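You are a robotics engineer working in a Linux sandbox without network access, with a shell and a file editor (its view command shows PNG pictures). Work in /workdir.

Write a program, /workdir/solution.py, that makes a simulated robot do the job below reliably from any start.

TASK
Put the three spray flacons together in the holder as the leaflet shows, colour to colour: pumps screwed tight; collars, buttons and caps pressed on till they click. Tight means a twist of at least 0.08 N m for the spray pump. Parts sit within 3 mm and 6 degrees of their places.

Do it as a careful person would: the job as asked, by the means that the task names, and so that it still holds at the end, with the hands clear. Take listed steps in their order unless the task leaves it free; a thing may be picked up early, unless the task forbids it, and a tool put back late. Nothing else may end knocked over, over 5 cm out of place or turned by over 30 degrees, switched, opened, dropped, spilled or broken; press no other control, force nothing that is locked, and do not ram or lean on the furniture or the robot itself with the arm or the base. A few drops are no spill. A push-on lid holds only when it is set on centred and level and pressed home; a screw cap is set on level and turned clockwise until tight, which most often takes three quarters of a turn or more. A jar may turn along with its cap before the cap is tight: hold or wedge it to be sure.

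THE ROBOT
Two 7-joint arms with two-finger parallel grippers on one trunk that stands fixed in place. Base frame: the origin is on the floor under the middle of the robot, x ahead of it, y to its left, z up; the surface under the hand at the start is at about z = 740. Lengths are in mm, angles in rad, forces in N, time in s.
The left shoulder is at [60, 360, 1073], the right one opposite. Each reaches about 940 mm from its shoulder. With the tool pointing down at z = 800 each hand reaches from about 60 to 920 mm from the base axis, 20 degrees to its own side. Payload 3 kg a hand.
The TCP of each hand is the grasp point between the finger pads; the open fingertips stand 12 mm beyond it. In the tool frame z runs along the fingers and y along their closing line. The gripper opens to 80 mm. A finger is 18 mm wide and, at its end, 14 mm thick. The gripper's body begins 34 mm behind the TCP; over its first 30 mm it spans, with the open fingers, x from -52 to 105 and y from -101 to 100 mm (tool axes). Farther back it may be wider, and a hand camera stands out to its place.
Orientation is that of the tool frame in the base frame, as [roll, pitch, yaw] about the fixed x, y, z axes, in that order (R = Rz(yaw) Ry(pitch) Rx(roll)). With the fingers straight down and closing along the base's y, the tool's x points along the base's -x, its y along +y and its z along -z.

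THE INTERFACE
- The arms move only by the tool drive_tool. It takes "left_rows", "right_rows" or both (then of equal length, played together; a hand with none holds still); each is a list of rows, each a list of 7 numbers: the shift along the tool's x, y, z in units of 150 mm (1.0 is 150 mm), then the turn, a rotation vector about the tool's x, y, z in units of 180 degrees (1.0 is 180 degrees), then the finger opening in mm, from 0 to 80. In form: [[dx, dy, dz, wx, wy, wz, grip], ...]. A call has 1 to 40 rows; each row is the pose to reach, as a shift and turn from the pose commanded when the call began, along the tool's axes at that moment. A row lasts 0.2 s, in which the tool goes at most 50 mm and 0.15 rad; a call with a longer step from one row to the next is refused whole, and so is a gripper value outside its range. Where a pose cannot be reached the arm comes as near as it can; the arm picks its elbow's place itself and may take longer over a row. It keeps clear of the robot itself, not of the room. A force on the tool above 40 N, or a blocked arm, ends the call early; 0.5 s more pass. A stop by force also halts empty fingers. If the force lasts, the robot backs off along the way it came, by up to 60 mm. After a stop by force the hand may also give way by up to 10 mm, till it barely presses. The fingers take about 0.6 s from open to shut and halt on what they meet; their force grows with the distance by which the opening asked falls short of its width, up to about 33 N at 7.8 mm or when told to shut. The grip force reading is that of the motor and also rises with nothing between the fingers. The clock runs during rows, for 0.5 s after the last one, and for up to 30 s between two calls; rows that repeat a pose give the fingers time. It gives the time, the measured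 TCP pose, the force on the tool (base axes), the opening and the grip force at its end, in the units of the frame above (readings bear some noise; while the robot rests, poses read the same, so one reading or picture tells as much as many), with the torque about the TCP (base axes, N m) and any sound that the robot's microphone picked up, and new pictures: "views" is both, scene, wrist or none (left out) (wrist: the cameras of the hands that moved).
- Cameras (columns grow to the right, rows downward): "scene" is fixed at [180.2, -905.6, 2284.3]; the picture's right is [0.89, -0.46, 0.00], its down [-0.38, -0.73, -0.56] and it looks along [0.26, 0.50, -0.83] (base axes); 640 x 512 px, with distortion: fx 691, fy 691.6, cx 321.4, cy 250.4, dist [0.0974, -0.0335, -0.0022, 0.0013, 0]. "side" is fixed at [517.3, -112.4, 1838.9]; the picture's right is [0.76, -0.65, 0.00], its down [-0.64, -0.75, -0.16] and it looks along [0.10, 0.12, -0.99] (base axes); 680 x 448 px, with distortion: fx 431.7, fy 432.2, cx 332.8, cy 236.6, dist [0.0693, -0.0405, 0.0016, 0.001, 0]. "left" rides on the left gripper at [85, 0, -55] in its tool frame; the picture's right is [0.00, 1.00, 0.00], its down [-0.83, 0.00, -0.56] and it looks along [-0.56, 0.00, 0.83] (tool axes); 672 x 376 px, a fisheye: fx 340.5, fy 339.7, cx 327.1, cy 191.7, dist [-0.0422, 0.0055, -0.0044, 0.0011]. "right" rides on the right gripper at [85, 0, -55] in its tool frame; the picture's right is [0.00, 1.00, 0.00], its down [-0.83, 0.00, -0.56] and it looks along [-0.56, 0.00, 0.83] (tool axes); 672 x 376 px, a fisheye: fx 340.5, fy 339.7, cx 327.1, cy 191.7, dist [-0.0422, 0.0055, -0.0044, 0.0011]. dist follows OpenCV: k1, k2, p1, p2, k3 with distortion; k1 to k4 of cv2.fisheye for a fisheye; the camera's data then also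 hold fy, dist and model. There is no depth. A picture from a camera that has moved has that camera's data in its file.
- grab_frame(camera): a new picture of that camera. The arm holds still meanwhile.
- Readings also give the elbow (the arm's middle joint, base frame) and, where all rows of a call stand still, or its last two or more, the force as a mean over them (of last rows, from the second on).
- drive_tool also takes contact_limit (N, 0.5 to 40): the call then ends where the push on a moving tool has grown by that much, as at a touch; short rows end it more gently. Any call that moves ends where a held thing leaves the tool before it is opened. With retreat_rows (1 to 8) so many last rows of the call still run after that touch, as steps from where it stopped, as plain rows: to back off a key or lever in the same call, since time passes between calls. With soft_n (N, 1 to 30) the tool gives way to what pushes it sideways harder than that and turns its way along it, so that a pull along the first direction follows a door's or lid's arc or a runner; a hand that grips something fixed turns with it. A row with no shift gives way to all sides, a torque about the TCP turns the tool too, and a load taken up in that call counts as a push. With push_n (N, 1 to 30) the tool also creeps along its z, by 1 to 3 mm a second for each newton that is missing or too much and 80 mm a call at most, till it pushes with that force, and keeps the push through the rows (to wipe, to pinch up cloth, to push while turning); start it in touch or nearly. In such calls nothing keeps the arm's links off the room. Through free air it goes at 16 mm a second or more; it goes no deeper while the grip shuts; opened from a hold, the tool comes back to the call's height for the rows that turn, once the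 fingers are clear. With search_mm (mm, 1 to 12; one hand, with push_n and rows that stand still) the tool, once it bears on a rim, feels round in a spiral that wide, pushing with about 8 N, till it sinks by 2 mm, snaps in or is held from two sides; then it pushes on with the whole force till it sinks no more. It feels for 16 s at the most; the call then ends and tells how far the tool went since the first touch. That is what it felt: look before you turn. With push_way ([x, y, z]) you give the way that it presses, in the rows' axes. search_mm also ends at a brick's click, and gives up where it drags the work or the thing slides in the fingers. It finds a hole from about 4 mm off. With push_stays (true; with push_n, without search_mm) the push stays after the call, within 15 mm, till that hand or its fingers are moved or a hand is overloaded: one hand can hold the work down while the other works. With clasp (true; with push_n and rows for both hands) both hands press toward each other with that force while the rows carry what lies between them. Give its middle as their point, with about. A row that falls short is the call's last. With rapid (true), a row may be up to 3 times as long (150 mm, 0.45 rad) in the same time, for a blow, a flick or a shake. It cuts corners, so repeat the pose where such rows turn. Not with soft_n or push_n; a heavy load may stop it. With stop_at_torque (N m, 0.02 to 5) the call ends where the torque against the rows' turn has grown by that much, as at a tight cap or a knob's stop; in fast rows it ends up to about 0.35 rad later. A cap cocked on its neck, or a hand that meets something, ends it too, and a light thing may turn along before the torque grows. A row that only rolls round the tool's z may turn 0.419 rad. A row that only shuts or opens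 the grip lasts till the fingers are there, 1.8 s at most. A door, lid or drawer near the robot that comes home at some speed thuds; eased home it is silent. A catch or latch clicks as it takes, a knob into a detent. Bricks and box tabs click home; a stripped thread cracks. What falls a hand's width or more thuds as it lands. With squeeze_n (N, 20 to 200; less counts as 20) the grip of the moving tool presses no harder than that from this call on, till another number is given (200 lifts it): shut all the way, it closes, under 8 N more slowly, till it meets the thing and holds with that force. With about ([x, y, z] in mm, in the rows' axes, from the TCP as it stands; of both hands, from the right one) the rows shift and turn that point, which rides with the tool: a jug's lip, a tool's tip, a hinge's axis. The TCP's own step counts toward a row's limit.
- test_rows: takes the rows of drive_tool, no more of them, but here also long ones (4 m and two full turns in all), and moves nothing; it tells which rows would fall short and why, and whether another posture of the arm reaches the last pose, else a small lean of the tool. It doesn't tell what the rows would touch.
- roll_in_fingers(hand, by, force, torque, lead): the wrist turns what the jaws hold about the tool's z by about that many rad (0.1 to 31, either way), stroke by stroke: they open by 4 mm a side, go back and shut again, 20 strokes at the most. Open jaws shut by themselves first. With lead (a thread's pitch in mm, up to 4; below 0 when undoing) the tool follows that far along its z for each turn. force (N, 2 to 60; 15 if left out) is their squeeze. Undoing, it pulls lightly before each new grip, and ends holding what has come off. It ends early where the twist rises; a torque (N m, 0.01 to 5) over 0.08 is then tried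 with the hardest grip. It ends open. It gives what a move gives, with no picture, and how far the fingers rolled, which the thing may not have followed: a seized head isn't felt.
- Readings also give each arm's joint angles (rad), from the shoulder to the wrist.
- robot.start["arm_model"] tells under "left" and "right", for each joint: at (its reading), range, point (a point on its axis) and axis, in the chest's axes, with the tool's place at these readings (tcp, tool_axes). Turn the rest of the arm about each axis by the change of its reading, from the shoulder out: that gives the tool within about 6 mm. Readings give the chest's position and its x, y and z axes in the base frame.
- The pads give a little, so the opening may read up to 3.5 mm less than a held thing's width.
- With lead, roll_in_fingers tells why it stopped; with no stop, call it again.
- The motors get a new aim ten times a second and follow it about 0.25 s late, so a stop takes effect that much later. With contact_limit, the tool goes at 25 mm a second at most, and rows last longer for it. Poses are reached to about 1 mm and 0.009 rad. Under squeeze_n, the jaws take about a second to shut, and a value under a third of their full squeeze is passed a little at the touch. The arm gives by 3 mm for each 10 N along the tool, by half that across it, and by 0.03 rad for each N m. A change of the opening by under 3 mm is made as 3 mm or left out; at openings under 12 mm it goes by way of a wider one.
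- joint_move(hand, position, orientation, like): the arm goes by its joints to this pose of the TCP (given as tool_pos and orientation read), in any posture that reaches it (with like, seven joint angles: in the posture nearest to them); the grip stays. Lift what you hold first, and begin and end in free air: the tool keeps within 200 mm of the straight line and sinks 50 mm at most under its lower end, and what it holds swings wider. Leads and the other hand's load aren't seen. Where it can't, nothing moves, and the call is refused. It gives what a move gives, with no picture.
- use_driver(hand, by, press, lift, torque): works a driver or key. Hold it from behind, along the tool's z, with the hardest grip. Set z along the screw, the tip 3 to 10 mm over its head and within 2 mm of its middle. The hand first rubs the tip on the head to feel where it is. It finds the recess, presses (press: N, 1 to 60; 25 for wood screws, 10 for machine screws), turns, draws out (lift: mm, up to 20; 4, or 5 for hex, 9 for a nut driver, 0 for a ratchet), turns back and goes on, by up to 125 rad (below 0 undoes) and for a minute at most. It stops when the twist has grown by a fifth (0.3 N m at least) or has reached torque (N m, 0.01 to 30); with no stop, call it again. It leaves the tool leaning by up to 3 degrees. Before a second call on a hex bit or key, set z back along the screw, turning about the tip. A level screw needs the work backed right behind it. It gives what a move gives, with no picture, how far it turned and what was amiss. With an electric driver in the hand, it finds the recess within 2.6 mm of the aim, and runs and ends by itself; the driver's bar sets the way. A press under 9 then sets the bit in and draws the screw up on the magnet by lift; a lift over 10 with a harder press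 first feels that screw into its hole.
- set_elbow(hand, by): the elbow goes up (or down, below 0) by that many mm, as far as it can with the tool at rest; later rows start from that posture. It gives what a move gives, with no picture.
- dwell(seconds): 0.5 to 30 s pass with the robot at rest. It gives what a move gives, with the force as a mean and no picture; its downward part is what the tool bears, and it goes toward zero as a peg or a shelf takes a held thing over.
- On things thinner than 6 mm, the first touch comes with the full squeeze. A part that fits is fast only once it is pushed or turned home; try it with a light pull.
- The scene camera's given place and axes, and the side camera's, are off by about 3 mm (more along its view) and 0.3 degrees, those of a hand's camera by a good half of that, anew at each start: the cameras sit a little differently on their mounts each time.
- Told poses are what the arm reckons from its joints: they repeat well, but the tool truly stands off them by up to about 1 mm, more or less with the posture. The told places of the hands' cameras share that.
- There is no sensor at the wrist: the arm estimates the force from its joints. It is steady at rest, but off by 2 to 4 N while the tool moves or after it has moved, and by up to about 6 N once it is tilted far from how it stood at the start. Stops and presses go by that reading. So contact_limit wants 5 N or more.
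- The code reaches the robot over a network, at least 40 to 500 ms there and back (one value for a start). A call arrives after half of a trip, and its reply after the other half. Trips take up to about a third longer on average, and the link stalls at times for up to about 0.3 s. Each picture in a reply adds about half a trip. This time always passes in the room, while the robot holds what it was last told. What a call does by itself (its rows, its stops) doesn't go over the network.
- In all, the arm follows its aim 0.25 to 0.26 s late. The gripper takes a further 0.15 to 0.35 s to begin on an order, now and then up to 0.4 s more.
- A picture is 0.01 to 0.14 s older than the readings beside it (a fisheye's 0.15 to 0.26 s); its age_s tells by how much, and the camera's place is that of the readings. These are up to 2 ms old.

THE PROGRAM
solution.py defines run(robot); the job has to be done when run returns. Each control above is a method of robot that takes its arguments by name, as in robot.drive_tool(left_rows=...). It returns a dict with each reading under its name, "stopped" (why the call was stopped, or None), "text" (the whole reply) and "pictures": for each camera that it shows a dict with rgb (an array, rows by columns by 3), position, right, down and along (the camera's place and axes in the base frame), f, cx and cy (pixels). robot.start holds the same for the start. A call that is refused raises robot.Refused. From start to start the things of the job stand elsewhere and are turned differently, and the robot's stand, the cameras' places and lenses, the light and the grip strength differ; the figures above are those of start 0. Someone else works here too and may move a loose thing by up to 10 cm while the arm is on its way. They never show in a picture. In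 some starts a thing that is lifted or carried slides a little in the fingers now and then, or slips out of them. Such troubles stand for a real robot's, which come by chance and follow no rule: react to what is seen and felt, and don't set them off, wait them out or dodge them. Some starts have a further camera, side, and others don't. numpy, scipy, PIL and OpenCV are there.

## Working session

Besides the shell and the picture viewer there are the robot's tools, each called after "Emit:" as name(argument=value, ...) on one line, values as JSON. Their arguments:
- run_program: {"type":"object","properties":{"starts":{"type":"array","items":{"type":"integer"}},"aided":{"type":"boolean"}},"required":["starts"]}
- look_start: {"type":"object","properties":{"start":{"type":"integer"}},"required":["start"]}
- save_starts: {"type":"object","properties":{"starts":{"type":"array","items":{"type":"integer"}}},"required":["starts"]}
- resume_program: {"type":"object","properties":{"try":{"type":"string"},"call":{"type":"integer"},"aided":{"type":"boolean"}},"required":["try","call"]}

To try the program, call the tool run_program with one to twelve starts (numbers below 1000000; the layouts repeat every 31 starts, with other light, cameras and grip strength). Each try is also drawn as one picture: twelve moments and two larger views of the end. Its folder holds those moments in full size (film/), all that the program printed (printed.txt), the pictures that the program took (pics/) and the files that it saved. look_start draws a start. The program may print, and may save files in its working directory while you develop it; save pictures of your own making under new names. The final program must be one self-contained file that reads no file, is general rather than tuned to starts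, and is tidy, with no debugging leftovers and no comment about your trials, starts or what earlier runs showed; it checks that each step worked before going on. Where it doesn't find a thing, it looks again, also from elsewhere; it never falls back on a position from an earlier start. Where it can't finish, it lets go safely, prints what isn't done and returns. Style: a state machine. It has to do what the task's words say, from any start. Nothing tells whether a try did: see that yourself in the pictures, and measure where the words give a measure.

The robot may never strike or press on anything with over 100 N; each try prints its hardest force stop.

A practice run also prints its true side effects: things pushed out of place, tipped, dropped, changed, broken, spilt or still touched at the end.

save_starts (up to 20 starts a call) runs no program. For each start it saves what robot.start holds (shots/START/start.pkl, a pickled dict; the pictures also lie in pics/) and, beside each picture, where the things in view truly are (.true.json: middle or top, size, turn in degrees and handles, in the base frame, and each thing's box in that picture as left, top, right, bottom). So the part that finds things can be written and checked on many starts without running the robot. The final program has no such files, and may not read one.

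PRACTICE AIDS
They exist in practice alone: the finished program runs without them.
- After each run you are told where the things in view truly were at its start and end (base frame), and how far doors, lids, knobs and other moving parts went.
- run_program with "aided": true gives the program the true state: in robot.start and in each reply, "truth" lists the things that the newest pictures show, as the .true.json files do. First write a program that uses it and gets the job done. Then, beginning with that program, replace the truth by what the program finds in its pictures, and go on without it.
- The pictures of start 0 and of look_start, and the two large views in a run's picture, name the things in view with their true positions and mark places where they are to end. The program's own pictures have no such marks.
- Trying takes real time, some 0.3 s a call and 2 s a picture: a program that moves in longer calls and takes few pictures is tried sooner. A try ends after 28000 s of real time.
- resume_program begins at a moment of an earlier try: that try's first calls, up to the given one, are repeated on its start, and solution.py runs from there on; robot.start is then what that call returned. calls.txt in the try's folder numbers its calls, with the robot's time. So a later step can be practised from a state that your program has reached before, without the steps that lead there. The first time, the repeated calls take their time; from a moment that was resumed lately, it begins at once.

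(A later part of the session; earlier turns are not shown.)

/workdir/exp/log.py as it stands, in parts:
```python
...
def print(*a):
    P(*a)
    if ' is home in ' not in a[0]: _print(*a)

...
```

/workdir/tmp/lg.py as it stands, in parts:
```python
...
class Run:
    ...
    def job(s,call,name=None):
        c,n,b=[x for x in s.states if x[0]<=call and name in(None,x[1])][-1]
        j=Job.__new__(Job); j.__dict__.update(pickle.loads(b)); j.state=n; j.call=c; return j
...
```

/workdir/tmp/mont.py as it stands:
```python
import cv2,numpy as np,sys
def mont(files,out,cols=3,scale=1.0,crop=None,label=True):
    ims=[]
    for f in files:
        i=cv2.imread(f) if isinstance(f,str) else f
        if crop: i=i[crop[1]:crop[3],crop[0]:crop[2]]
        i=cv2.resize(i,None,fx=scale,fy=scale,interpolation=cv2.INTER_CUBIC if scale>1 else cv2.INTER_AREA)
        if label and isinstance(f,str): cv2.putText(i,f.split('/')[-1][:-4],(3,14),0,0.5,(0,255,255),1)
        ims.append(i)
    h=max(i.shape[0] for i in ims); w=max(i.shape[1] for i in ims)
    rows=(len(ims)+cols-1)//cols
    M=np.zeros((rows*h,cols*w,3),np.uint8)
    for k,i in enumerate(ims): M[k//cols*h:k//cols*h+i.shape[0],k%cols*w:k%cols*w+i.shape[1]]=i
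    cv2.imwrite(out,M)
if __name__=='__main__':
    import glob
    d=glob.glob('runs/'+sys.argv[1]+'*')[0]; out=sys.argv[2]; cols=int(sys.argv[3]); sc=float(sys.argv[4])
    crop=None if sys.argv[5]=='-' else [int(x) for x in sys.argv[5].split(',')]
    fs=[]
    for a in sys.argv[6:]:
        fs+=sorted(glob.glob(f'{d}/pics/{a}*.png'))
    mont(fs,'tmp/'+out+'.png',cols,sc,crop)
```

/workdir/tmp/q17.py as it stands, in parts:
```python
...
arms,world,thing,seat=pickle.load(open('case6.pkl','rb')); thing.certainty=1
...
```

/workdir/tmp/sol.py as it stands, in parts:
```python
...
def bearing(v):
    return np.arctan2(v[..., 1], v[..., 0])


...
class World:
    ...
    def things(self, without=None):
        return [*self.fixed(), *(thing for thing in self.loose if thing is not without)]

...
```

```bash
cd /workdir && cat src/40_vision.py src/50_survey.py; cat exp/log.py; cat tmp/lg.py; cat tmp/lt.sh; cat tmp/ed.py; ls runs | tail -30
```

```text
# ---------------------------------------------------------------- pictures

GLARE = 0.3                         # px


class View:
    """A hand camera's picture, with the camera's place and what of the hand is in the way."""

    def __init__(self, picture, origin, axes, gains=1.0, screens=()):
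        self.origin, self.axes, self.screens = origin, axes, screens
        self.focal = np.array([picture['f'], picture['fy']])
        self.middle = np.array([picture['cx'], picture['cy']])
        self.lens = np.r_[picture['dist'][:4][::-1], 1.0]
        self.rgb = (picture['rgb'] * gains).astype(np.float32)
        self.size = np.array(self.rgb.shape[1::-1])
        self.fields = {}

    def pixels(self, points):
        local = (points - self.origin) @ self.axes
        aside = np.linalg.norm(local[..., :2], axis=-1, keepdims=True) + 1e-9
        angle = np.minimum(np.arctan2(aside, local[..., 2:]), 1.4)
        return self.middle + self.focal * local[..., :2] / aside * angle * np.polyval(self.lens, angle ** 2)

    def frames(self, pixels, margin=3):
        inside = np.all((pixels > margin) & (pixels < self.size - 1 - margin), axis=-1)
        return inside & (np.linalg.norm(pixels - self.middle, axis=-1) < 335 - margin)

    def field(self, colour, faint=False):
        """An image that is higher on things of that colour than round them, by 1 where it is plain."""
        if (colour, faint) not in self.fields:
            smooth = cv2.GaussianBlur(self.rgb, (0, 0), 0.8)
            total = smooth.sum(-1) + 12
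            r, g, b = np.moveaxis(smooth, -1, 0) / total
            tint = np.maximum(np.maximum(r, g), b) - np.minimum(np.minimum(r, g), b)
            if colour == 'black':
                image = -np.log(total) / 0.4
            elif colour == 'white':
                image = np.log(total) / 0.3 - tint / 0.2
            elif colour == 'pale':
                image = np.clip((0.07 - tint) / 0.03, 0, 1)
            elif colour == 'grey':
                image = np.clip((0.032 - g + (r + b) / 2) / 0.03, 0, 1)
            else:
                excess = {'red': r - np.maximum(g, b) - np.maximum(g - b, 0), 'green': g - np.maximum(r, b),
                          'blue': b - np.maximum(r, g), 'gold': np.minimum(r, g) - b - 0.04}[colour]
                image = np.clip(excess / 0.03, -1, 2.5) if faint else np.clip((excess - 0.045) / 0.06, 0, 1)
            self.fields[colour, faint] = image
        return self.fields[colour, faint]

    def shows(self, points, things=(), margin=3):
        return self.frames(self.pixels(points), margin) & ~Screens([*things, *self.screens]).cut(self.origin, points)

    def brightness(self, points, percentile=50):
        return np.log(np.percentile(sample(self.rgb, self.pixels(points)[None]).sum(-1), percentile) + 10)

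    def outline(self, thing, solid, spacing=4.0):
        """Points round the silhouette of one of a thing's solids, and their outward normals in the picture."""
        corners = thing.placed(solid.corners)
        nearest = solid.middle + np.clip(thing.local(self.origin) - solid.middle, -solid.half, solid.half)
        rays, toward = unit(corners - self.origin), unit(thing.placed(nearest) - self.origin)
        across = unit(np.cross(self.axes[:, 1], toward))
        flat = rays @ np.c_[across, np.cross(toward, across)] / np.maximum(rays @ toward, 1e-3)[:, None]
        hull = cv2.convexHull(np.float32(1000 * flat), returnPoints=False)[:, 0]
        hull = np.r_[hull, hull[0]]
        run = np.r_[0, np.cumsum(np.linalg.norm(np.diff(rays[hull], axis=0), axis=1))] * self.focal[0] + 1e-9
        count = int(np.clip(run[-1] / spacing, 20, 140))
        marks = (np.arange(count) + 0.5) * run[-1] / count + np.array([[0.0], [-0.7], [0.7]])
        points = np.stack([np.interp(marks % run[-1], run, column) for column in corners[hull].T], -1)
        before, after = self.pixels(points[1:])
        return points[0], unit(after - before)[:, ::-1] * [1, -1]

    def unhidden(self, things):
        """An image that is 1 where neither the hand nor these things cover the picture."""
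        mask = np.zeros(self.rgb.shape[:2], np.uint8)
        for thing, solid in solids_of([*self.screens, *things]):
            cv2.fillPoly(mask, [np.int32(np.round(self.pixels(self.outline(thing, solid)[0])))], 1)
        return np.float32(1 - cv2.dilate(mask, np.ones((5, 5), np.uint8)))

    def edges(self, pixels, normals, colour, reach, clear):
        """How far out along each normal the colour ends, and how plainly. On a clear thing it may be faint."""
        steps = np.arange(-reach - 2, reach + 2.01, 0.5)
        spots = pixels[:, None] + steps[:, None] * normals[:, None]
        beside = normals[:, None, ::-1] * [1, -1]
        rgb = sum(sample(self.rgb, spots + side * beside) for side in (-1, 0, 1))
        slope = np.linalg.norm(rgb[:, 6:-2] - rgb[:, 2:-6], axis=-1)
        level = sample(self.field(colour), spots)
        contrast = level[:, :-8] - level[:, 8:]
        if colour == 'white':       # in shade it may be darker than what is behind it
            contrast = np.maximum(contrast, -0.8 * contrast * sample(self.field('pale'), spots[:, :-8]))
        if clear:
            level = sample(self.field(colour, faint=True), spots)
            contrast = np.maximum(contrast, level[:, :-8] - level[:, 8:])
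        contrast = np.clip(contrast, 0, 1)
        steps, each = steps[4:-4], np.arange(len(pixels))
        merit = np.sqrt(slope) * contrast * np.exp(-0.5 * (steps / reach) ** 2)
        best = np.clip(merit.argmax(1), 1, len(steps) - 2)
        for _ in range(2):
            best = np.clip(best + slope[each[:, None], best[:, None] + [-1, 0, 1]].argmax(1) - 1, 1, len(steps) - 2)
        low, peak, high = (slope[each, best + k] for k in (-1, 0, 1))
        nudge = np.clip((high - low) / np.maximum(2 * peak - low - high, 1e-3) / 2, -1, 1)
        return steps[best] + nudge / 2, contrast[each, best]


def sample(image, pixels):
    pixels = np.float32(pixels)
    return cv2.remap(image, pixels[..., 0], pixels[..., 1], cv2.INTER_LINEAR, borderMode=cv2.BORDER_REPLICATE)


class Screens:
    """The solids of some things, set out for asking which lines of sight they cut."""

    def __init__(self, things):
        pairs = solids_of(things)
        self.middles = np.reshape([thing.placed(solid.middle) for thing, solid in pairs], (-1, 3))
        self.axes = np.reshape([thing.axes for thing, _ in pairs], (-1, 3, 3))
        self.halves = np.reshape([solid.half for _, solid in pairs], (-1, 1, 3))
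        self.round = np.array([solid.round for _, solid in pairs], bool)[:, None]

    def cut(self, origin, points, beyond=-1.5):
        """Whether a solid lies on the line from the origin to each point, or that far beyond it."""
        start = (origin - self.middles)[:, None] @ self.axes
        way = unit(points - origin) @ self.axes + 1e-9
        ends = np.sort(np.stack([(side * self.halves - start) / way for side in (-1, 1)]), axis=0)
        enter, leave = ends[0].max(-1), ends[1].min(-1)
        slope = dot(way[..., :2], way[..., :2])
        nearest = -dot(start[..., :2], way[..., :2]) / slope
        slack = nearest ** 2 - (dot(start[..., :2], start[..., :2]) - self.halves[..., 0] ** 2) / slope
        chord = np.sign(slack) * np.sqrt(np.abs(slack))
        enter = np.where(self.round, np.maximum(enter, nearest - chord), enter)
        leave = np.where(self.round, np.minimum(leave, nearest + chord), leave)
        return np.any((enter < leave) & (leave > 0) & (enter < np.linalg.norm(points - origin, axis=1) + beyond), axis=0)


def visible_outlines(thing, view, screens):
    """For each painted solid of a thing: the solid, its colour, and the points and normals of what shows of its outline."""
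    itself = Screens([thing])
    for solid in filter(lambda solid: solid.paint, thing.solids):
        points, normals = view.outline(thing, solid)
        beyond = [[-np.inf if other is solid else np.inf if other.paint == solid.paint else -1.5] for other in thing.solids]
        seen = view.frames(view.pixels(points)) & ~screens.cut(view.origin, points) & ~itself.cut(view.origin, points, beyond)
        if seen.any():
            yield solid, thing.colour if solid.paint == 'own' else solid.paint, points[seen], normals[seen]


def outline_gaps(thing, view, screens, reach):
    """Along the thing's visible outline: the points, px per mm across it, the gaps to the edges seen, their weights."""
    found = [np.zeros((0, 8))]
    for solid, colour, points, normals in visible_outlines(thing, view, screens):
        pixels = view.pixels(points)
        gaps, weights = view.edges(pixels, normals, colour, reach, solid.clear)
        rates = dot(view.pixels(points[:, None] + np.eye(3) / 10) - pixels[:, None], normals[:, None]) * 10
        found.append(np.c_[points, rates, gaps, weights])
    return np.vstack(found)


def roughly_placed(guesses, views, others):
    """The guess, shifted by up to about its own width, whose outline best parts its colour from the rest of the views."""
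    screens, step = [Screens([*others, *view.screens]) for view in views], min(guesses[0].solids[0].size) / 5
    shifts, placed = step * grid(range(-5, 6), range(-5, 6), [0]), []
    for thing in guesses:
        contrasts = [np.zeros((len(shifts), 5))]
        for view, screen in zip(views, screens):
            for solid, colour, points, normals in visible_outlines(thing, view, screen):
                pixels = view.pixels(points[::2] + shifts[:, None])
                reach = min(step, solid.half.min()) * view.focal[0] / np.linalg.norm(thing.centre - view.origin)
                inside, outside = (sample(view.field(colour), pixels + side * reach * normals[::2]) for side in (-1, 1))
                contrasts.append(np.clip(inside - outside, 0, 1))
        scores = np.hstack(contrasts).mean(1)
        placed.append(replace(thing, centre=thing.centre + shifts[scores.argmax()], score=scores.max()))
    return max(placed, key=lambda thing: thing.score)


def fitted(thing, views, play, others=(), reaches=(8, 4, 2, 2), frame=np.eye(3)):
    """The thing, shifted and turned until its outline lies on the edges in the views.

    play tells how far off it may be: three shifts and three turns, in the axes of frame.
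    A seventh unknown takes up the glare that makes a whole outline look wider or narrower.
    """
    screens = [Screens([*others, *view.screens]) for view in views]
    play, total = np.r_[play, GLARE], np.zeros(7)
    for reach in reaches:
        found = np.vstack([outline_gaps(thing, view, screen, reach) for view, screen in zip(views, screens)])
        if len(found) < 8:
            return replace(thing, score=0.0)
        points, rates, gaps, weights = found[:, :3], found[:, 3:6], found[:, 6] - total[6] * GLARE, found[:, 7]
        effect = np.c_[rates @ frame, np.cross(points - thing.centre, rates) @ frame, np.ones(len(gaps))] * play
        step = np.zeros(7)
        for tolerance in reach * np.array([0.8, 0.5, 0.35, 0.3]):
            trust = weights / (1 + ((gaps - effect @ step) / tolerance) ** 2) ** 2 / tolerance ** 2 / 4
            step = np.linalg.solve(effect.T * trust @ effect + np.eye(7), effect.T * trust @ gaps - total)
        total += step
        thing = replace(thing, centre=thing.centre + frame @ (step * play)[:3],
                        axes=turn(frame @ (step * play)[3:6]) @ thing.axes)
    return replace(thing, score=np.mean(weights * np.exp(-((gaps - effect @ step) / 1.5) ** 2)))


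def measured_in_hand(held, views):
    """A part held upright, in the tool's frame, as the hand's camera shows it. It may have slid down or swung."""
    seen = fitted(held, views, [0.8, 0.3, 0.8, 0.005, 0.04, 0.005], reaches=(6, 3, 2, 2))
    if seen.score < 0.6 or np.linalg.norm(seen.centre - held.centre) > 1.8:
        plumb = turn([0, np.arctan2(held.axis[0], held.axis[2]), 0])
        guesses = [replace(held, centre=swing @ held.centre - slide * plumb[:, 2], axes=swing @ held.axes)
                   for slide in (0, 5, 10) for swing in turn(grid([0], (-0.5, -0.25, 0, 0.25, 0.5), [0]))]
        slid = max((fitted(guess, views[:1], [1.5, 0.3, 4, 0.005, 0.15, 0.005], (), (12, 6, 3, 2), plumb) for guess in guesses),
                   key=lambda thing: thing.score - 0.3 * np.linalg.norm(thing.axis - held.axis))
        slid = fitted(slid, views, [0.8, 0.3, 0.8, 0.005, 0.04, 0.005], reaches=(3, 2, 2))
        seen = slid if slid.score > seen.score + 0.1 else seen
    if seen.score < 0.25:
        raise Trouble(f'the {held} does not lie in the fingers as it should')
    return seen


def mouth_evidence(thing, views, others):
    """Above 0 if the views show the part's dark open end where its axes say, below 0 if at the other end."""
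    mouth, (radius, _, half) = KINDS[thing.name].mouth / 2, thing.solids[0].half
    evidence = 0.0
    for view, end in product(views, (-1, 1)):
        sight = thing.local(view.origin) - end * half * UP
        facing, rim = end * unit(sight)[2], thing.placed(ring((radius + mouth) / 2, end * half))
        if facing > 0.3 and view.shows(rim, others).all():
            hole = thing.placed(np.vstack([ring(share * mouth, end * half) for share in (0.6, 0.8)]))
            inside = view.brightness(hole, 50 if mouth > 5 else 30)     # a small hole need not fill the spot
            depth = view.brightness(rim) - inside - 0.2
            if abs(thing.axis[2]) < 0.7:
                side = ring(radius, 0.0)
                depth = (depth + view.brightness(thing.placed(side[side @ sight > 0])) - inside - 1.2) / 2
            evidence -= end * np.clip(depth, -0.5, 0.5) * (facing - 0.25) * (150 / np.linalg.norm(sight)) ** 2
    return evidence


@dataclass
class Shot:
    """A picture as it came, and the hand's readings at the time."""
    picture: dict
    place: np.ndarray
    axes: np.ndarray
    width: float
    load: tuple = ()

    def camera_axes(self):
        """In the tool's frame."""
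        return self.axes.T @ np.array([self.picture[key] for key in ('right', 'down', 'along')]).T


class Eye:
    """A hand camera. Its true seat and its colour cast are found from the open fingers in its pictures."""

    def __init__(self, shots):
        self.offset = np.mean([shot.picture['position'] - shot.place - shot.axes @ CAMERA for shot in shots], axis=0)
        told = Rotation.from_matrix([shot.camera_axes() for shot in shots]).mean().as_matrix()
        views = [View(shot.picture, CAMERA, told) for shot in shots]
        pads = Thing('pads', 'black', OPEN_PADS, np.zeros(3), np.eye(3))
        pads = fitted(pads, views, [3, 3, 3, 0.003, 0.003, 0.003], reaches=(16, 10, 6, 3, 2))
        if pads.score < 0.3:
            raise Trouble('a hand camera does not show its fingers')
        self.origin, self.twist, self.axes = pads.local(CAMERA), pads.axes.T, pads.axes.T @ told
        flanks = pads.placed(FINGER_FLANKS)
        grey = np.median([sample(view.rgb, view.pixels(flanks)[None]) for view in views], axis=(0, 1, 2))
< truncated lines 259-271 >
...-------------------- finding things

CELL = 2.5
MAP_X, MAP_Y = np.arange(380, 1120, CELL), np.arange(-760, 760, CELL)


class Overhead:
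    """Maps of the table from above, each the mean over several views of one colour at one height."""

    def __init__(self, views):
        self.views, self.pixels = views, {}

    def map(self, colour, height, hidden=(), blank=None):
        if height not in self.pixels:
            points = grid(MAP_X, MAP_Y, [height]).reshape(len(MAP_X), len(MAP_Y), 3)
            self.pixels[height] = [(np.float32(pixels), view.frames(pixels))
                                   for view in self.views for pixels in [view.pixels(points)]]
        total, count = 0, 0
        for view, (pixels, framed) in zip(self.views, self.pixels[height]):
            seen = framed * sample(view.unhidden(hidden), pixels)
            total, count = total + seen * sample(view.field(colour), pixels), count + seen
        mean = total / (count + 1e-6)
        return np.float32(np.where(count > 1.5, mean, np.median(mean[count > 1.5]) if blank is None else blank))


def footprints(things, shape, corner, cell, margin=0.0):
    """A map of how high the things reach over the table, each widened by the margin."""
    heights = np.zeros(shape, np.float32)
    blocks = [thing.placed(solid.corners) for thing, solid in solids_of(things)]
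    for block in sorted(blocks, key=lambda block: block[:, 2].max()):
        hull = cv2.convexHull(np.int32((block[:, :2] - corner)[:, ::-1] / cell * 16))
        top = float(block[:, 2].max() - TABLE)
        cv2.fillConvexPoly(heights, hull, top, shift=4)
        if margin:
            cv2.polylines(heights, [hull], True, top, int(round(2 * margin / cell)), shift=4)
    return heights


def covered(things, margin=0.0):
    return footprints(things, (len(MAP_X), len(MAP_Y)), (MAP_X[0], MAP_Y[0]), CELL, margin) > 0


def cell(point):
    return np.abs(MAP_X - point[0]).argmin(), np.abs(MAP_Y - point[1]).argmin()


def peaks(image, count, apart):
    """The highest points of a map, some way apart, as (x, y, value)."""
    image, found = image.copy(), []
    for _ in range(count):
        i, j = np.unravel_index(image.argmax(), image.shape)
        found.append((MAP_X[i], MAP_Y[j], image[i, j]))
        cv2.circle(image, (int(j), int(i)), int(apart / CELL), float(image.min()), -1)
    return found


def best_matches(layers, yaws, count=1):
    """The best places for a pattern, as (x, y, yaw, value).

    A layer is a map and some solids: the map should be high under them and low round them.
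    """
    totals = np.zeros((len(yaws), len(MAP_X), len(MAP_Y)), np.float32)
    for total, yaw in zip(totals, yaws):
        for image, solids in layers:
            pattern = standing('', '', solids, 0, 0, yaw)
            half = int(np.abs(pattern.corners()[:, :2]).max() / CELL) + 8
            inside, near = (footprints([pattern], (2 * half + 1,) * 2, -half * CELL, CELL, margin) > 0 for margin in (0, 15))
            near &= ~inside
            total += cv2.filter2D(image, -1, inside / inside.sum() - near / near.sum()) / len(layers)
    return [(x, y, yaws[totals[:, MAP_X == x, MAP_Y == y].argmax()], value) for x, y, value in peaks(totals.max(0), count, 200)]


def nearest(views, point, count=4):
    """The views that show a point best."""
    ranges = [np.linalg.norm(view.origin - point) + 1e3 * ~view.shows(point[None], margin=12)[0] for view in views]
    return [views[k] for k in np.argsort(ranges)[:count]]


def find_furniture(overhead):
    """What stays put (the leaflet, the trays and, last, the rack), and a map of where parts may lie."""
    grey = overhead.map('grey', TABLE + 6, blank=0.5)
    green = cv2.morphologyEx(np.uint8(grey < 0.3), cv2.MORPH_OPEN, np.ones((5, 5), np.uint8))
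    patches = cv2.findContours(green, cv2.RETR_EXTERNAL, cv2.CHAIN_APPROX_SIMPLE)[0]
    if not patches:
        raise Trouble('the table is not to be seen')
    largest = max(map(cv2.contourArea, patches))
    rim = cv2.convexHull(np.vstack([patch for patch in patches if cv2.contourArea(patch) >= largest / 3]))
    table = cv2.fillConvexPoly(np.zeros_like(green), rim, 1) > 0

    front = cv2.filter2D(grey * table, -1, np.r_[-np.ones(8), 0, np.ones(8)][:, None] / 8)
    (x, y, yaw, value), = best_matches([(np.maximum(front, 0), [box(10, 424, 0, 1)])], np.arange(-40, 41, 2) * DEG)
    if value < 0.3:
        raise Trouble('the leaflet is not to be seen')
    leaflet = standing('leaflet', '', LEAFLET, x, y, yaw)
    table = (cv2.erode(np.uint8(table), np.ones((13, 13), np.uint8), borderValue=0) > 0) & ~covered([leaflet])

    trays = []
    for x, y, yaw, value in best_matches([(grey * table, TRAY)], np.arange(-90, 90, 5) * DEG, 2):
        if value > 0.4:
            tray = standing('tray', 'grey', [box(280, 260, 0, 9, paint='own')], x, y, yaw)
            trays.append(replace(fitted(tray, overhead.views, [5, 5, 0, 0, 0, 0.05]), solids=TRAY))
    heads = blobs(overhead.map('white', TABLE + 75), 20) * covered(trays)
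    holes = [box(10, 10, 0, 1, at=(x, 0)) for x in RACK_HOLES]
    (x, y, yaw, value), = best_matches([(heads, holes)], np.arange(0, 180, 2) * DEG)
    if value < 0.15:
        raise Trouble('the rack of pumps is not to be seen')
    return [leaflet, *trays, standing('rack', '', RACK, x, y, yaw)], table


def blobs(image, size):
    return cv2.GaussianBlur(image, (0, 0), size / 4 / CELL) - cv2.GaussianBlur(image, (0, 0), size / CELL)
# ---------------------------------------------------------------- dev logging
import pickle, time, traceback, sys
np.set_printoptions(precision=1, suppress=True, linewidth=220)
LOG = {'shots': [], 'states': [], 'calls': []}
CLOCK = {'t': 0.0, 'calls': 0, 'truth': None}
RESUME = None
STOP_AT = None
MAX_TROUBLES = 7

def P(*a):
    if 'f' not in CLOCK: CLOCK['f'] = open('log.txt', 'w')
    _print('[%d %.0f]' % (CLOCK['calls'], CLOCK['t']), *a, flush=True, file=CLOCK['f'])

_print = print
def print(*a):
    P(*a)
    if ' is home in ' not in a[0]: _print(*a)

def fp(p):
    return '(%.1f %.1f %.1f | %.0f %.0f)' % (*p[:3], np.degrees(wrap(p[3])), np.degrees(p[4]))

def ft(t):
    if t is None: return 'None'
    return '%s %s ax%s sc%.2f ce%.2f' % (t, t.centre, np.array2string(t.axis, precision=2), t.score, t.certainty)

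def vs_truth(t):
    if t is None or not CLOCK['truth']: return ''
    c = [x for x in CLOCK['truth'] if x['name'].split()[-1] == t.name]
    if not c: return ''
    m = t.placed(np.array([0, 0, {'flacon': 5.5, 'pump': -22.5, 'holder': 13}.get(t.name, 0)]))
    x = min(c, key=lambda x: np.linalg.norm(m - x['centre']))
    return ' ERR%s tilt%s' % (m - x['centre'], x['tilt'])

class Spy:
    def __init__(self, robot):
        self._r = robot; self.start = robot.start; self.Refused = robot.Refused
    def __getattr__(self, name):
        f = getattr(self._r, name)
        def call(**kw):
            CLOCK['calls'] += 1
            try:
                r = f(**kw)
            except self.Refused as e:
                P('REFUSED', name, str(e)[:300]); raise
            CLOCK['t'] = r.get('time', CLOCK['t'])
            if r.get('truth') is not None and name == 'grab_frame': CLOCK['truth'] = r['truth']
            opts = {k: v for k, v in kw.items() if k not in ('left_rows', 'right_rows', 'camera', 'like', 'position', 'orientation', 'hand', 'push_way')}
            if name == 'drive_tool':
                h = 'left' if 'left_rows' in kw else 'right'
                LOG['calls'].append((CLOCK['calls'], CLOCK.get('state'), h, kw[h + '_rows'][-1], opts, {k[len(h) + 1:]: v for k, v in r.items() if k.startswith(h)}, r.get('stopped')))
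                if opts or r.get('stopped') or r.get('heard') or CLOCK.get('state') == 'tighten' and not any(kw[h + '_rows'][-1][:3]):
                    P('   ', h[0], len(kw[h + '_rows']), ' '.join('%s=%s' % (k[:6], v) for k, v in opts.items()), '->', np.array(r[h + '_tool_pos']), 'F', np.array(r[h + '_wrist_force']), 'Mz', r[h + '_moment'][2], 'w', r[h + '_grip_width'],
                      ('STOP ' + str(r['stopped']).split('):')[-1][:70]) if r.get('stopped') else '', ('HEARD ' + str(r['heard'])) if r.get('heard') else '')
            elif r.get('stopped') or r.get('heard'):
                P('   ', name, r.get('stopped'), r.get('heard'))
            return r
        return call

import types
_m = sys.modules['sol'] = types.ModuleType('sol')
for _k, _v in list(globals().items()):
    if isinstance(_v, type) and _v.__module__ == __name__:
        _v.__module__ = 'sol'; setattr(_m, _k, _v)

def _getstate(self):
    return {k: v for k, v in self.__dict__.items() if k != 'robot'}
Arm.__getstate__ = _getstate

def after(owner, name, tell):
    f = owner[name] if isinstance(owner, dict) else getattr(owner, name)
    def g(*a, **k):
        t0 = time.process_time(); r = f(*a, **k); tell(r, time.process_time() - t0, *a, **k); return r
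    g.__name__ = name
    if isinstance(owner, dict): owner[name] = g
    else: setattr(owner, name, g)

def _shot(r, dt, arm, *a, **k):
    LOG['shots'].append(dict(call=CLOCK['calls'], hand=arm.name, truth=CLOCK['truth'], state=CLOCK.get('state'),
                             shot=replace(r, picture={k: v for k, v in r.picture.items() if k != 'rgb'})))
after(Arm, 'shot', _shot)
def _update(r, dt, w, *a, **k):
    P('  update %.0fs' % dt, 'missing', w.missing(), 'holder', w.holder.centre, '%.0f' % np.degrees(bearing(w.holder.axes[:, 0])), '%.2f' % w.holder.score)
    if not CLOCK.get('updated') or w.missing():
        for t in w.loose: P('     ', ft(t))
    CLOCK['updated'] = True
after(World, 'update', _update)
after(World, 'find_again', lambda r, dt, w, known, *a, **k: P('  seen', ft(r), 'moved', '' if r is None else r.centre - known.centre, vs_truth(r)))
def _holder(r, dt, w, h, *a, **k):
    if CLOCK.get('state') != 'survey': P('  holder', r.centre, '%.1f sc%.2f' % (np.degrees(bearing(r.axes[:, 0])), r.score), 'moved', r.centre - h.centre, vs_truth(r))
after(World, 'fit_holder', _holder)
after(globals(), 'measured_in_hand', lambda r, dt, held, *a, **k: P('  in hand', ft(r), 'shift', r.centre - held.centre, 'turn', np.degrees(Rotation.from_matrix(r.axes @ held.axes.T).as_rotvec())))
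after(globals(), 'plan_move', lambda m, dt, *a, **k: P('  plan', 'None' if m is None else '%s %s -> %s w%.0f cost %.1f %s %.1fs' % (m.arm.name, fp(m.pick), fp(m.place), m.width, m.cost, '' if m.goal is m.seat else 'BENCH' if m.seat else 'ASIDE', dt)))
after(globals(), 'plan_stroke', lambda r, dt, *a, **k: P('  stroke', r[0].name, fp(r[1]), np.degrees(r[2])))
after(Job, 'placing', lambda r, dt, job, goal: P('  placing', fp(r), 'goal', goal.centre, 'base-pocket', (goal.centre - job.world.pocket(job.pocket))[:2]))
after(Job, 'height_on_seat', lambda r, dt, job, *a: P('  HEIGHT', None if r is None else round(r, 2)))

def _run(self, state=None):
    state = state or self.survey
    while state:
        CLOCK['state'] = state.__name__
        LOG['states'].append((CLOCK['calls'], state.__name__, pickle.dumps({k: v for k, v in self.__dict__.items() if k != 'robot'})))
        if state.__name__ != 'choose': P(state.__name__.upper(), self.pocket, self.thing or '', 'j3 %.1f' % self.arm.joints[2])
        if STOP_AT and STOP_AT(self, state.__name__): return
        try:
            state = state()
        except (Trouble, self.robot.Refused) as trouble:
            print(f'TROUBLE {CLOCK["state"]} {CLOCK["calls"]}: {trouble}.')
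            state = self.recover if self.again('anything', MAX_TROUBLES) else self.finish

def run(robot):
    spy = Spy(robot)
    try:
        if RESUME:
            call, name, blob = RESUME
            job = Job.__new__(Job); job.__dict__.update(pickle.loads(blob)); job.robot = spy; CLOCK['calls'] = call
            for arm in job.arms: arm.robot = spy
            _run(job, getattr(job, name))
        else:
            _run(Job(spy))
    except Exception:
        print(traceback.format_exc())
    finally:
        LOG['shots'] = pickle.dumps(LOG['shots'])
        import gzip; pickle.dump(LOG, gzip.open('log.pkl.gz', 'wb', 1))
        P('cpu %.0f' % time.process_time(), 'module', __name__)
import pickle,gzip,glob,sys,cv2,numpy as np
sys.path.insert(0,'/workdir/tmp')
from sol import *
from data import crop,draw
from mont import mont
np.set_printoptions(precision=2,suppress=True,linewidth=200)
class Run:
    def __init__(s,r):
        s.dir=sorted(glob.glob(f'/workdir/runs/{r}*'),key=len)[0]; L=pickle.load(gzip.open(s.dir+'/log.pkl.gz')); s.states=L['states']; s.shots={x['call']:x for x in pickle.loads(L['shots'])}
        s.files=dict(zip(sorted(s.shots),sorted([f for f in glob.glob(s.dir+'/pics/*.png') if '/000_' not in f],key=lambda f:int(f.split('/')[-1].split('_')[0]))))
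        s.eyes={a.name:a.eye for a in s.job(10**6).arms}
    def job(s,call,name=None):
        c,n,b=[x for x in s.states if x[0]<=call and name in(None,x[1])][-1]
        j=Job.__new__(Job); j.__dict__.update(pickle.loads(b)); j.state=n; j.call=c; return j
    def shot(s,c):
        x=s.shots[c]
        if 'rgb' not in x['shot'].picture: x['shot'].picture['rgb']=cv2.imread(s.files[c])[:,:,::-1].copy()
        return x['shot']
    def view(s,c): return s.eyes[s.shots[c]['hand']].view(s.shot(c))
    def close(s,c): return s.eyes[s.shots[c]['hand']].close_view(s.shot(c))
    def calls(s,a,b): return [c for c in s.shots if a<=c<=b]
def gaps_on(im,v,t,P,half,S,others=(),reach=3):
    o=v.pixels(np.array(P,float)).round().astype(int)-half
    f=outline_gaps(t,v,Screens([*others,*v.screens]),reach)
    for row in f:
        u=(v.pixels(row[:3])-o)*S+(S-1)/2; w=row[7]; cv2.circle(im,tuple(u.round().astype(int)),2,(0,int(255*w),int(255*(1-w))),-1)
    return im
def show(items,out='/workdir/tmp/o.png',cols=4,half=50,S=3):
    ims=[gaps_on(crop(v,t.centre,half,S),v,t,t.centre,half,S,o) for v,t,*o2 in items for o in [o2[0] if o2 else ()]]
    while len(ims)%cols: ims.append(np.zeros_like(ims[0]))
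    cv2.imwrite(out,np.vstack([np.hstack(ims[i:i+cols]) for i in range(0,len(ims),cols)]))
#!/bin/bash
# lt.sh run a b
awk -F'[][ ]' -v a=$2 -v b=$3 '$2>=a && $2<=b' /workdir/runs/$1*/log.txt | sed 's/the force on the tool changed by as much as was asked.*/touch/' | cut -c1-${4:-200}
def sub(p,old,new):
    p='/workdir/src/'+p; s=open(p).read(); assert s.count(old)==1,(p,old,s.count(old)); open(p,'w').write(s.replace(old,new))
def cut(p,a,b,new):
    p='/workdir/src/'+p; s=open(p).read(); i=s.index(a); j=s.index(b,i); open(p,'w').write(s[:i]+new+s[j:])
H,G,A,T,V,S,W,P,J='00_head.py 10_geometry.py 20_arm.py 30_things.py 40_vision.py 50_survey.py 55_world.py 60_planning.py 70_job.py'.split()
019_start0
020_start12
020_start14
020_start21
020_start22
020_start28
020_start3
021_start12
022_start1
022_start12
022_start2
022_start22
022_start4
022_start5
022_start6
022_start7
022_start8
022_start9
023_start10
023_start11
023_start13
023_start15
023_start16
023_start17
023_start18
023_start19
023_start20
023_start23
023_start5
023_start6
```

```bash
cd /workdir && for r in 023_start18 023_start23 023_start10 023_start15 023_start5; do echo == $r; grep -n "left the tool\|TROUBLE" runs/$r/log.txt | cut -c1-200; done; for r in runs/022* runs/023*; do echo $r $(grep -c "left the tool" $r/log.txt) $(grep -c TROUBLE $r/log.txt); done
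```

```text
== 023_start18
65:[83 152]     l 6  -> [738.9 248.2 829. ] F [ 2.9  1.  -0.4] Mz -0.06 w 14.2 STOP  the held thing left the tool; the commanded pose is now the measured  
66:[83 152] TROUBLE pick 83: the red flacon is not between the fingers.
68:[84 154]     l 7  -> [738.9 247.9 944.6] F [ 0.8  1.5 -1. ] Mz -0.07 w 0.0 STOP  the held thing left the tool; the commanded pose is now the measured  
72:[104 184] TROUBLE choose 104: no flacon that is due is to be seen where a hand can take it.
77:[122 224] TROUBLE choose 122: no flacon that is due is to be seen where a hand can take it.
82:[140 262] TROUBLE choose 140: no flacon that is due is to be seen where a hand can take it.
== 023_start23
206:[244 539] TROUBLE mount 244: the white pump does not go on to its seat.
212:[269 580] TROUBLE choose 269: no pump that is due is to be seen where a hand can take it.
217:[287 624] TROUBLE choose 287: no pump that is due is to be seen where a hand can take it.
222:[305 662] TROUBLE choose 305: no pump that is due is to be seen where a hand can take it.
== 023_start10
66:[81 145]     l 17  -> [708.5 395.1 900.7] F [ 0.9  0.2 -0.9] Mz -0.02 w 0.0 STOP  the held thing left the tool; the commanded pose is now the measured  
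67:[81 145] TROUBLE aim 81: the left hand was stopped (stopped in row 5 (left hand): the held thing left the tool; the commanded pose is now the measured one).
74:[107 204] TROUBLE approach 107: the green flacon is not where it was.
81:[132 263] TROUBLE approach 132: the green flacon is not where it was.
88:[157 323] TROUBLE approach 157: the green flacon is not where it was.
95:[182 381] TROUBLE approach 182: the green flacon is not where it was.
102:[207 437] TROUBLE approach 207: the green flacon is not where it was.
109:[232 495] TROUBLE approach 232: the green flacon is not where it was.
116:[257 552] TROUBLE approach 257: the green flacon is not where it was.
== 023_start15
46:[58 109]     l 16  -> [722.  372.2 901.1] F [0.5 1.3 0.7] Mz 0.09 w 0.0 STOP  the held thing left the tool; the commanded pose is now the measured  
47:[58 109] TROUBLE aim 58: the left hand was stopped (stopped in row 8 (left hand): the held thing left the tool; the commanded pose is now the measured one).
98:[123 246] TROUBLE choose 123: no flacon that is due is to be seen where a hand can take it.
121:[164 344] TROUBLE approach 164: the green flacon is not where it was.
139:[202 433] TROUBLE approach 202: the green flacon is not where it was.
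154:[235 505] TROUBLE approach 235: the green flacon is not where it was.
== 023_start5
223:[268 610]     l 17  -> [626.2 -30.3 889.2] F [ 2.2 -1.3 -0.3] Mz -0.01 w 0.0 STOP  the held thing left the tool; the commanded pose is now the measured  HEARD thud, thud
224:[268 610] TROUBLE aim 268: the left hand was stopped (stopped in row 10 (left hand): the held thing left the tool; the commanded pose is now the measured one).
265:[338 769] TROUBLE choose 338: no collar that is due is to be seen where a hand can take it.
282:[379 845] TROUBLE choose 379: no collar that is due is to be seen where a hand can take it.
299:[417 922] TROUBLE choose 417: no collar that is due is to be seen where a hand can take it.
runs/022_start1 0 0
runs/022_start12 0 0
runs/022_start2 0 0
runs/022_start22 0 1
runs/022_start4 0 1
runs/022_start5 2 8
runs/022_start6 0 3
runs/022_start7 0 1
runs/022_start8 0 0
runs/022_start9 0 0
runs/023_start10 2 8
runs/023_start11 0 1
runs/023_start13 0 1
runs/023_start15 2 5
runs/023_start16 2 3
runs/023_start17 2 1
runs/023_start18 2 4
runs/023_start19 0 0
runs/023_start20 0 0
runs/023_start23 0 4
runs/023_start5 2 4
runs/023_start6 0 1
```

```bash
cd /workdir/tmp && sh lt.sh 023_start18 66 106; echo; sh lt.sh 023_start23 205 270; tail -12 ../runs/023_start18/printed.txt | cut -c1-300
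```

```text
[66 126]     l 3 push_n=7.0 -> [677.6  13.5 802.9] F [-2.1 -0.7  5.3] Mz 0.06 w 30.0  
[68 129] CHECK green green flacon j3 0.3
[73 134]   holder [681.5   9.  740. ] 39.2 sc0.85 moved [ 0.4 -0.8  1.4]  ERR[-0.5 -1.  -0. ] tilt0
[73 134]   seen green flacon [677.9  12.9 777.3] ax[0. 0. 1.] sc0.68 ce0.00 moved [1.1 0.1 0.2]  ERR[-1.1 -1.1 -0.2] tilt0
[73 134]   HEIGHT -0.67
[73 134] The green flacon is home in the green pocket.
[73 134]   plan left (738.6 248.0 803.5 | -107 6) -> (620.3 -34.6 803.6 | -141 6) w30 cost 0.4  0.1s
[73 134] APPROACH red red flacon j3 0.3
[77 140]   seen red flacon [738.6 248.5 777.5] ax[0. 0. 1.] sc0.82 ce0.00 moved [ 0.   0.6 -0.4]  ERR[-0.4 -1.5 -0. ] tilt0
[77 140]   plan left (738.6 248.5 803.1 | -107 6) -> (620.3 -34.6 803.6 | -141 6) w30 cost 0.4  0.1s
[77 140] PICK red red flacon j3 0.3
[80 147]     l 12 contac=7.0 -> [739.2 248.6 802.6] F [1.9 1.  1.7] Mz -0.06 w 39.1  
[81 149]     l 1 squeez=200.0 -> [739.1 248.7 802.7] F [1.5 1.5 1.8] Mz -0.07 w 30.0  
[83 152]     l 6  -> [738.9 248.2 829. ] F [ 2.9  1.  -0.4] Mz -0.06 w 14.2 STOP  the held thing left the tool; the commanded pose is now the measured  
[83 152] TROUBLE pick 83: the red flacon is not between the fingers.
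[83 152] RECOVER red red flacon j3 0.3
[84 154]     l 7  -> [738.9 247.9 944.6] F [ 0.8  1.5 -1. ] Mz -0.07 w 0.0 STOP  the held thing left the tool; the commanded pose is now the measured  
[84 154] SURVEY red red flacon j3 0.3
[104 184]   update 7s missing [] holder [681.5   8.2 740.5] 39 0.68
[104 184]   plan None
[104 184] TROUBLE choose 104: no flacon that is due is to be seen where a hand can take it.
[104 184] RECOVER red red flacon j3 0.4
[104 184] SURVEY red red flacon j3 0.4

[205 467]     l 11  -> [752.8  59.5 824.1] F [0.5 2.  1.3] Mz -0.09 w 28.3  
[206 470]     l 11  -> [753.2  59.5 823.8] F [1.3 1.  0.2] Mz -0.04 w 18.9  
[207 473]     l 11  -> [753.   59.6 824.2] F [ 0.5  1.  -0.4] Mz 0.04 w 28.5  
[209 477]     l 1  -> [753.3  59.7 861.3] F [0.2 0.1 0.3] Mz -0.04 w 80.0  
[213 483]   holder [751.4  56.3 739.6] -20.3 sc0.73 moved [ 0.3  0.3 -0.4]  ERR[ 0.4  1.3 -0.4] tilt0
[213 483]   seen white pump [753.3  60.5 816.2] ax[0. 0. 1.] sc0.80 ce0.00 moved [ 0.3  0.4 -6.9]  ERR[ 0.3  0.5 -1.3] tilt0
[213 483]   HEIGHT -1.39
[213 483] The white pump is home in the green pocket.
[213 483]   plan left (797.4 354.6 820.5 | 1 0) -> (682.7 87.0 825.4 | -20 0) w20 cost 0.0  1.7s
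[213 483] APPROACH red white pump j3 -0.1
[217 491]   seen white pump [798.  354.7 812.6] ax[0. 0. 1.] sc0.94 ce0.00 moved [ 0.6  0.1 -0.1]  ERR[-0.  -0.3  0.1] tilt0
[217 491]   plan left (798.0 354.7 820.4 | 1 0) -> (682.7 87.0 825.4 | -20 0) w20 cost 0.0  1.5s
[217 491] PICK red white pump j3 -0.4
[220 500]     l 10 contac=7.0 -> [798.1 355.1 820.8] F [-0.4 -0.1  2. ] Mz 0.17 w 27.9  
[221 501]     l 1 squeez=28.0 -> [798.4 355.1 821.1] F [-0.3 -0.3  2.3] Mz 0.16 w 18.9  
[223 505] AIM red white pump j3 -0.4
[227 510]   holder [751.1  55.7 740.4] -20.4 sc0.76 moved [-0.3 -0.6  0.8]  ERR[0.1 0.7 0.4] tilt0
[227 510]   in hand white pump [-2.1  0.1 10.6] ax[ 0.11 -0.   -0.99] sc0.55 ce0.00 shift [-2.4  0.1  2.2] turn [-0.1 -6.2 -0. ]
[227 510]   placing (680.9 86.6 829.1 | -21 -7) goal [681.8  86.4 818.2] base-pocket [-0.7 -0.1]
[227 510] MOUNT red white pump j3 -0.3
[229 516]     l 16 contac=7.0 -> [681.2  86.9 878.8] F [0.1 0.4 1.4] Mz -0.03 w 18.9 STOP  touch
[230 518] AIM red white pump j3 -0.3
[234 522]   holder [751.   55.6 740. ] -20.4 sc0.74 moved [-0.  -0.1 -0.4]  ERR[0.  0.6 0. ] tilt0
[234 522]   in hand white pump [-2.2  0.1 10.8] ax[ 0.09 -0.   -1.  ] sc0.50 ce0.00 shift [-0.2  0.   0.1] turn [-0.1  1.3 -0. ]
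[234 522]   placing (680.8 86.7 828.8 | -20 -5) goal [682.   86.4 817.8] base-pocket [-0.5 -0.1]
[234 522] MOUNT red white pump j3 -0.3
[236 527]     l 16 contac=7.0 -> [678.5  87.3 878.7] F [1.  1.6 2.9] Mz -0.07 w 18.9 STOP  touch
[237 528] AIM red white pump j3 -0.3
[241 532]   holder [751.5  55.5 739.9] -20.4 sc0.75 moved [ 0.5 -0.1 -0.2]  ERR[ 0.5  0.5 -0.1] tilt0
[241 532]   in hand white pump [-2.4  0.1 10.9] ax[ 0.07 -0.   -1.  ] sc0.51 ce0.00 shift [-0.1  0.   0.1] turn [-0.   1.3 -0. ]
[241 532]   placing (681.5 86.6 828.8 | -20 -4) goal [683.1  86.1 817.8] base-pocket [ 0.1 -0.3]
[241 532] MOUNT red white pump j3 -0.3
[243 537]     l 16 contac=7.0 -> [684.4  85.8 878.3] F [-0.2  0.8  1.6] Mz 0.02 w 18.9 STOP  touch
[244 539] TROUBLE mount 244: the white pump does not go on to its seat.
[244 539] RECOVER red white pump j3 -0.2
[246 544]     l 17 contac=7.0 -> [797.8 355.4 874.5] F [0.5 2.1 2.9] Mz -0.13 w 18.9 STOP  touch
[249 549] SURVEY red white pump j3 -0.3
[269 580]   update 11s missing [] holder [750.9  55.5 739.8] -20 0.73
[269 580]   plan None
[269 580] TROUBLE choose 269: no pump that is due is to be seen where a hand can take it.
[269 580] RECOVER red white pump j3 0.4
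[269 580] SURVEY red white pump j3 0.4
TROUBLE pick 83: the red flacon is not between the fingers.
TROUBLE choose 104: no flacon that is due is to be seen where a hand can take it.
TROUBLE choose 122: no flacon that is due is to be seen where a hand can take it.
TROUBLE choose 140: no flacon that is due is to be seen where a hand can take it.
Not done: flacon (red pocket), pump (red pocket), collar (red pocket), button (red pocket), cap (red pocket).
```

```bash
cd /workdir/tmp && cat q20.py; cat jobsim.py; cat > q24.py <<'EOF'
from lg import *
r=Run('023_start18'); j=r.job(104,'choose')
for t in j.world.things():
    if t.solids: print(t, t.centre, t.axis, np.degrees(bearing(t.axes[:,0])).round())
EOF
python q24.py
```

```text
from jobsim import *
np.set_printoptions(precision=1)
f=lambda p:'%s %4d %3d'%(p[:3],np.degrees(wrap(p[3])),np.degrees(p[4]))
s=int(sys.argv[1]); rng=np.random.default_rng(s); w=world_for(s%31,rng); scatter(w,rng); arms=arms_for(s%31)
t=[t for t in w.loose if t.name=='flacon' and abs(t.axis[2])<.7][0]
for p in COLOURS:
    if p!=t.colour: w.mounted[p].append('flacon')
w.loose=[o for o in w.loose if o is t or o.name!='flacon']; seat=w.next_part(t.colour)
g=grips_for(t.name); rel=Relief(w.things(t)); 
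for wd in np.unique(g.widths):
    print('width',wd)
    th=np.round(np.degrees(np.arctan2(np.hypot(g.axes[:,0,2],g.axes[:,1,2]),-g.axes[:,2,2]))*np.sign(-g.axes[:,2,0])).astype(int)
    def rng_(thing,**o):
        c=best_stances(arms,rel,thing,g,**o)[1]; return [sorted(set(th[np.isfinite(x)&(g.widths==wd)].tolist())) for x in c]
    print('  pick',t.centre,t.axes[2],rng_(w.settled(t))); print('  seat',seat.centre,rng_(seat))
    b=benches(w,t); print('  benches',len(b),{tuple(x.centre[:2]) for x in b})
    print('  lying arrive',sorted({k for x in b if abs(x.axis[2])<.5 for l in rng_(replace(x,centre=x.centre+DROP*UP)) for k in l}))
    print('  up arrive',sorted({k for x in b if x.axis[2]>.5 for l in rng_(replace(x,centre=x.centre+DROP*UP)) for k in l}))
# planning only: python jobsim.py [-r] S...   (-r: scatter the small parts at random)
from plansim import *
import plansim
def scatter(w,rng):
    for t in list(w.loose):
        if t.name in('flacon','pump') and rng.random()<.8: continue
        for _ in range(200):
            x,y=t.centre[:2]+rng.uniform(-90,90,2)
            ways=attitudes(t.name,40); k=rng.integers(len(ways)) if t.name!='pump' else 1
            ax=turn(rng.uniform(0,7)*UP)@ways[k][0]
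            if k==0 and KINDS[t.name].mouth and rng.random()<.3: ax=ax*[1,-1,-1]
            n=resting(t.name,t.colour,x,y,ax,w.support(x,y)); r=Relief(w.things(t)); c=n.corners()
            pts=np.vstack([c,n.placed(np.linspace(-1,1,9)[:,None]*UP*n.solids[0].half[2]),(c+n.centre)/2])
            h=r.heights(CLOSE,pts[:,0],pts[:,1])
            if np.ptp(h)<.1 and h.max()<750 and w.table[np.abs(MAP_X-x).argmin(),np.abs(MAP_Y-y).argmin()] and min(np.linalg.norm(n.centre-[60,s*360,1073]) for s in(1,-1))<915: break
        else: continue
        w.swap(t,n)
def sim(w,arms,verbose):
    j=Job.__new__(Job); j.arms,j.world,j.tries,j.abandoned,j.held=arms,w,Counter(),set(),None; out=[]
    f=lambda p:'%s %4d %3d'%(p[:3],np.degrees(wrap(p[3])),np.degrees(p[4]))
    while True:
        t0=time.time()
        try: st=j.choose().__name__
        except Trouble as e:
            left=[(str(t),t.centre,t.axis*10) for t in w.loose if t.name==w.next_part(w.due(set())[0]).name]
            out.append('!!!%s'%left); break
        if st=='finish': break
        if st=='choose': out.append('!!abandon'); continue
        if st=='inspect':
            try: plan_inspection(arms,w,j.thing,-1)
            except Trouble as e: out.append('!!inspect')
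            j.thing.certainty=1; continue
        if st=='nudge':
            arm,a,b=plan_nudge(arms,w,j.thing); t=j.thing; way=unit(b[:3]-a[:3]); c=t.centre+b[:3]-a[:3]-9*way
            if verbose: print('nudge',t,t.centre,t.axis*10,arm.name,f(a),f(b),'%.1fs'%(time.time()-t0))
            out.append('%sNUDGE%.0f'%(t.name[:2],np.linalg.norm(c-t.centre))); w.swap(t,replace(resting(t.name,t.colour,*c[:2],t.axes,w.support(*c[:2])),certainty=1)); continue
        m=j.move; thing=j.thing; name=thing.name; arm=m.arm
        if verbose: print('%-13s %-5s %s -> %s w%.0f cost %.1f %s %.1fs'%(thing,m.arm.name,f(m.pick),f(m.place),m.width,m.cost,'' if m.goal is m.seat else 'BENCH',time.time()-t0))
        j.arm=arm; at(arm,np.array([*(PARK*[1,arm.side,1]),0,0])); arm.width=80; j.held=None
        def go(goal):
            Relief(w.things()).route(arm,goal,j.load()); at(arm,goal)
        j.go=go; arm.shot=lambda *a:None
        try:
            j.look(m.pick); arm.width=m.width+9; j.hover(m.pick)
        except Trouble as e: out.append('!!route1')
        w.swap(thing); ax=tool_axes(m.pick); j.held=replace(thing,centre=(thing.centre-m.pick[:3])@ax,axes=ax.T@thing.axes); arm.width=m.width
        at(arm,arm.drawn_in(Relief(w.things()).raised(arm,m.pick,j.load(),10),MAX_STRETCH-.1))
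        try:
            if m.goal is m.seat: j.look(m.place); j.placing(m.goal)
            j.hover(m.place)
        except Trouble as e: out.append('!!route2 %s'%e)
        j.held=None
        out.append('%s%s%.0f%s'%(name[:2],m.arm.name[0].upper(),m.cost,'' if m.goal is m.seat else '>' if m.seat else '~'))
        if m.goal is not m.seat: w.swap(None,replace(m.goal,certainty=1)); continue
        try:
            if name=='pump':
                a,s,ang=plan_stroke(arms,Relief(w.things()),m.seat); out.append('(%s%d,%d)'%(a.name[0],np.degrees(ang),np.degrees(s[4])))
            else: plan_push(arms,w,m.seat,arm)
        except Trouble as e: out.append('!!%s'%e)
        w.mounted[j.pocket].append(name)
    return out
if __name__=='__main__':
    a=[x for x in sys.argv[1:] if x!='-r']
    for s in map(int,a):
        t=time.time(); rng=np.random.default_rng(s); w=world_for(s%31,rng)
        if '-r' in sys.argv: scatter(w,rng)
        print(s,*sim(w,arms_for(s%31),len(a)==1),'%.0fs'%(time.time()-t),flush=True)
 leaflet [947.5 -57.5 740. ] [0. 0. 1.] 12.0
grey tray [ 692.99 -347.69  740.  ] [0. 0. 1.] -2.0
grey tray [726.22 300.25 740.  ] [0. 0. 1.] -2.0
 rack [802.5 300.  740. ] [0. 0. 1.] 88.0
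 holder [681.46   8.19 740.5 ] [0. 0. 1.] 39.0
green stack [678.29  12.06 740.5 ] [0. 0. 1.] 39.0
blue stack [736.38  59.5  740.5 ] [0. 0. 1.] 39.0
white pump [798.87 228.41 812.26] [0. 0. 1.] -2.0
white pump [800.97 298.43 812.38] [0. 0. 1.] -0.0
white pump [802.88 368.05 812.14] [0. 0. 1.] -0.0
gold collar [ 767.66 -185.19  748.17] [0. 0. 1.] -2.0
gold collar [ 709.51 -460.5   754.31] [0. 0. 1.] 2.0
gold collar [ 642.81 -386.06  754.1 ] [0. 0. 1.] 0.0
black button [ 690.76 -426.54  752.73] [0. 0. 1.] 1.0
black button [ 612.99 -306.31  752.44] [0. 0. 1.] -1.0
black button [ 856.63 -291.16  746.74] [0. 0. 1.] -1.0
red cap [ 803.24 -428.4   761.27] [ 0.84 -0.54 -0.01] 147.0
green cap [ 639.02 -175.91  755.33] [-0.42 -0.91 -0.01] 65.0
blue cap [ 795.07 -251.84  761.65] [-0.43 -0.9  -0.01] 65.0
red flacon [761.12 240.33 777.59] [0. 0. 1.] 119.0
```

```bash
cd /workdir && ls runs/023_start18 runs/023_start18/film | head -40
```

```text
runs/023_start18:
calls.txt
film
film.png
log.pkl.gz
log.txt
pics
printed.txt
solution.py

runs/023_start18/film:
00_0s.png
01_23s.png
02_69s.png
03_96s.png
04_124s.png
05_178s.png
06_237s.png
07_347s.png
08_433s.png
09_543s.png
10_750s.png
11_818s.png
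```

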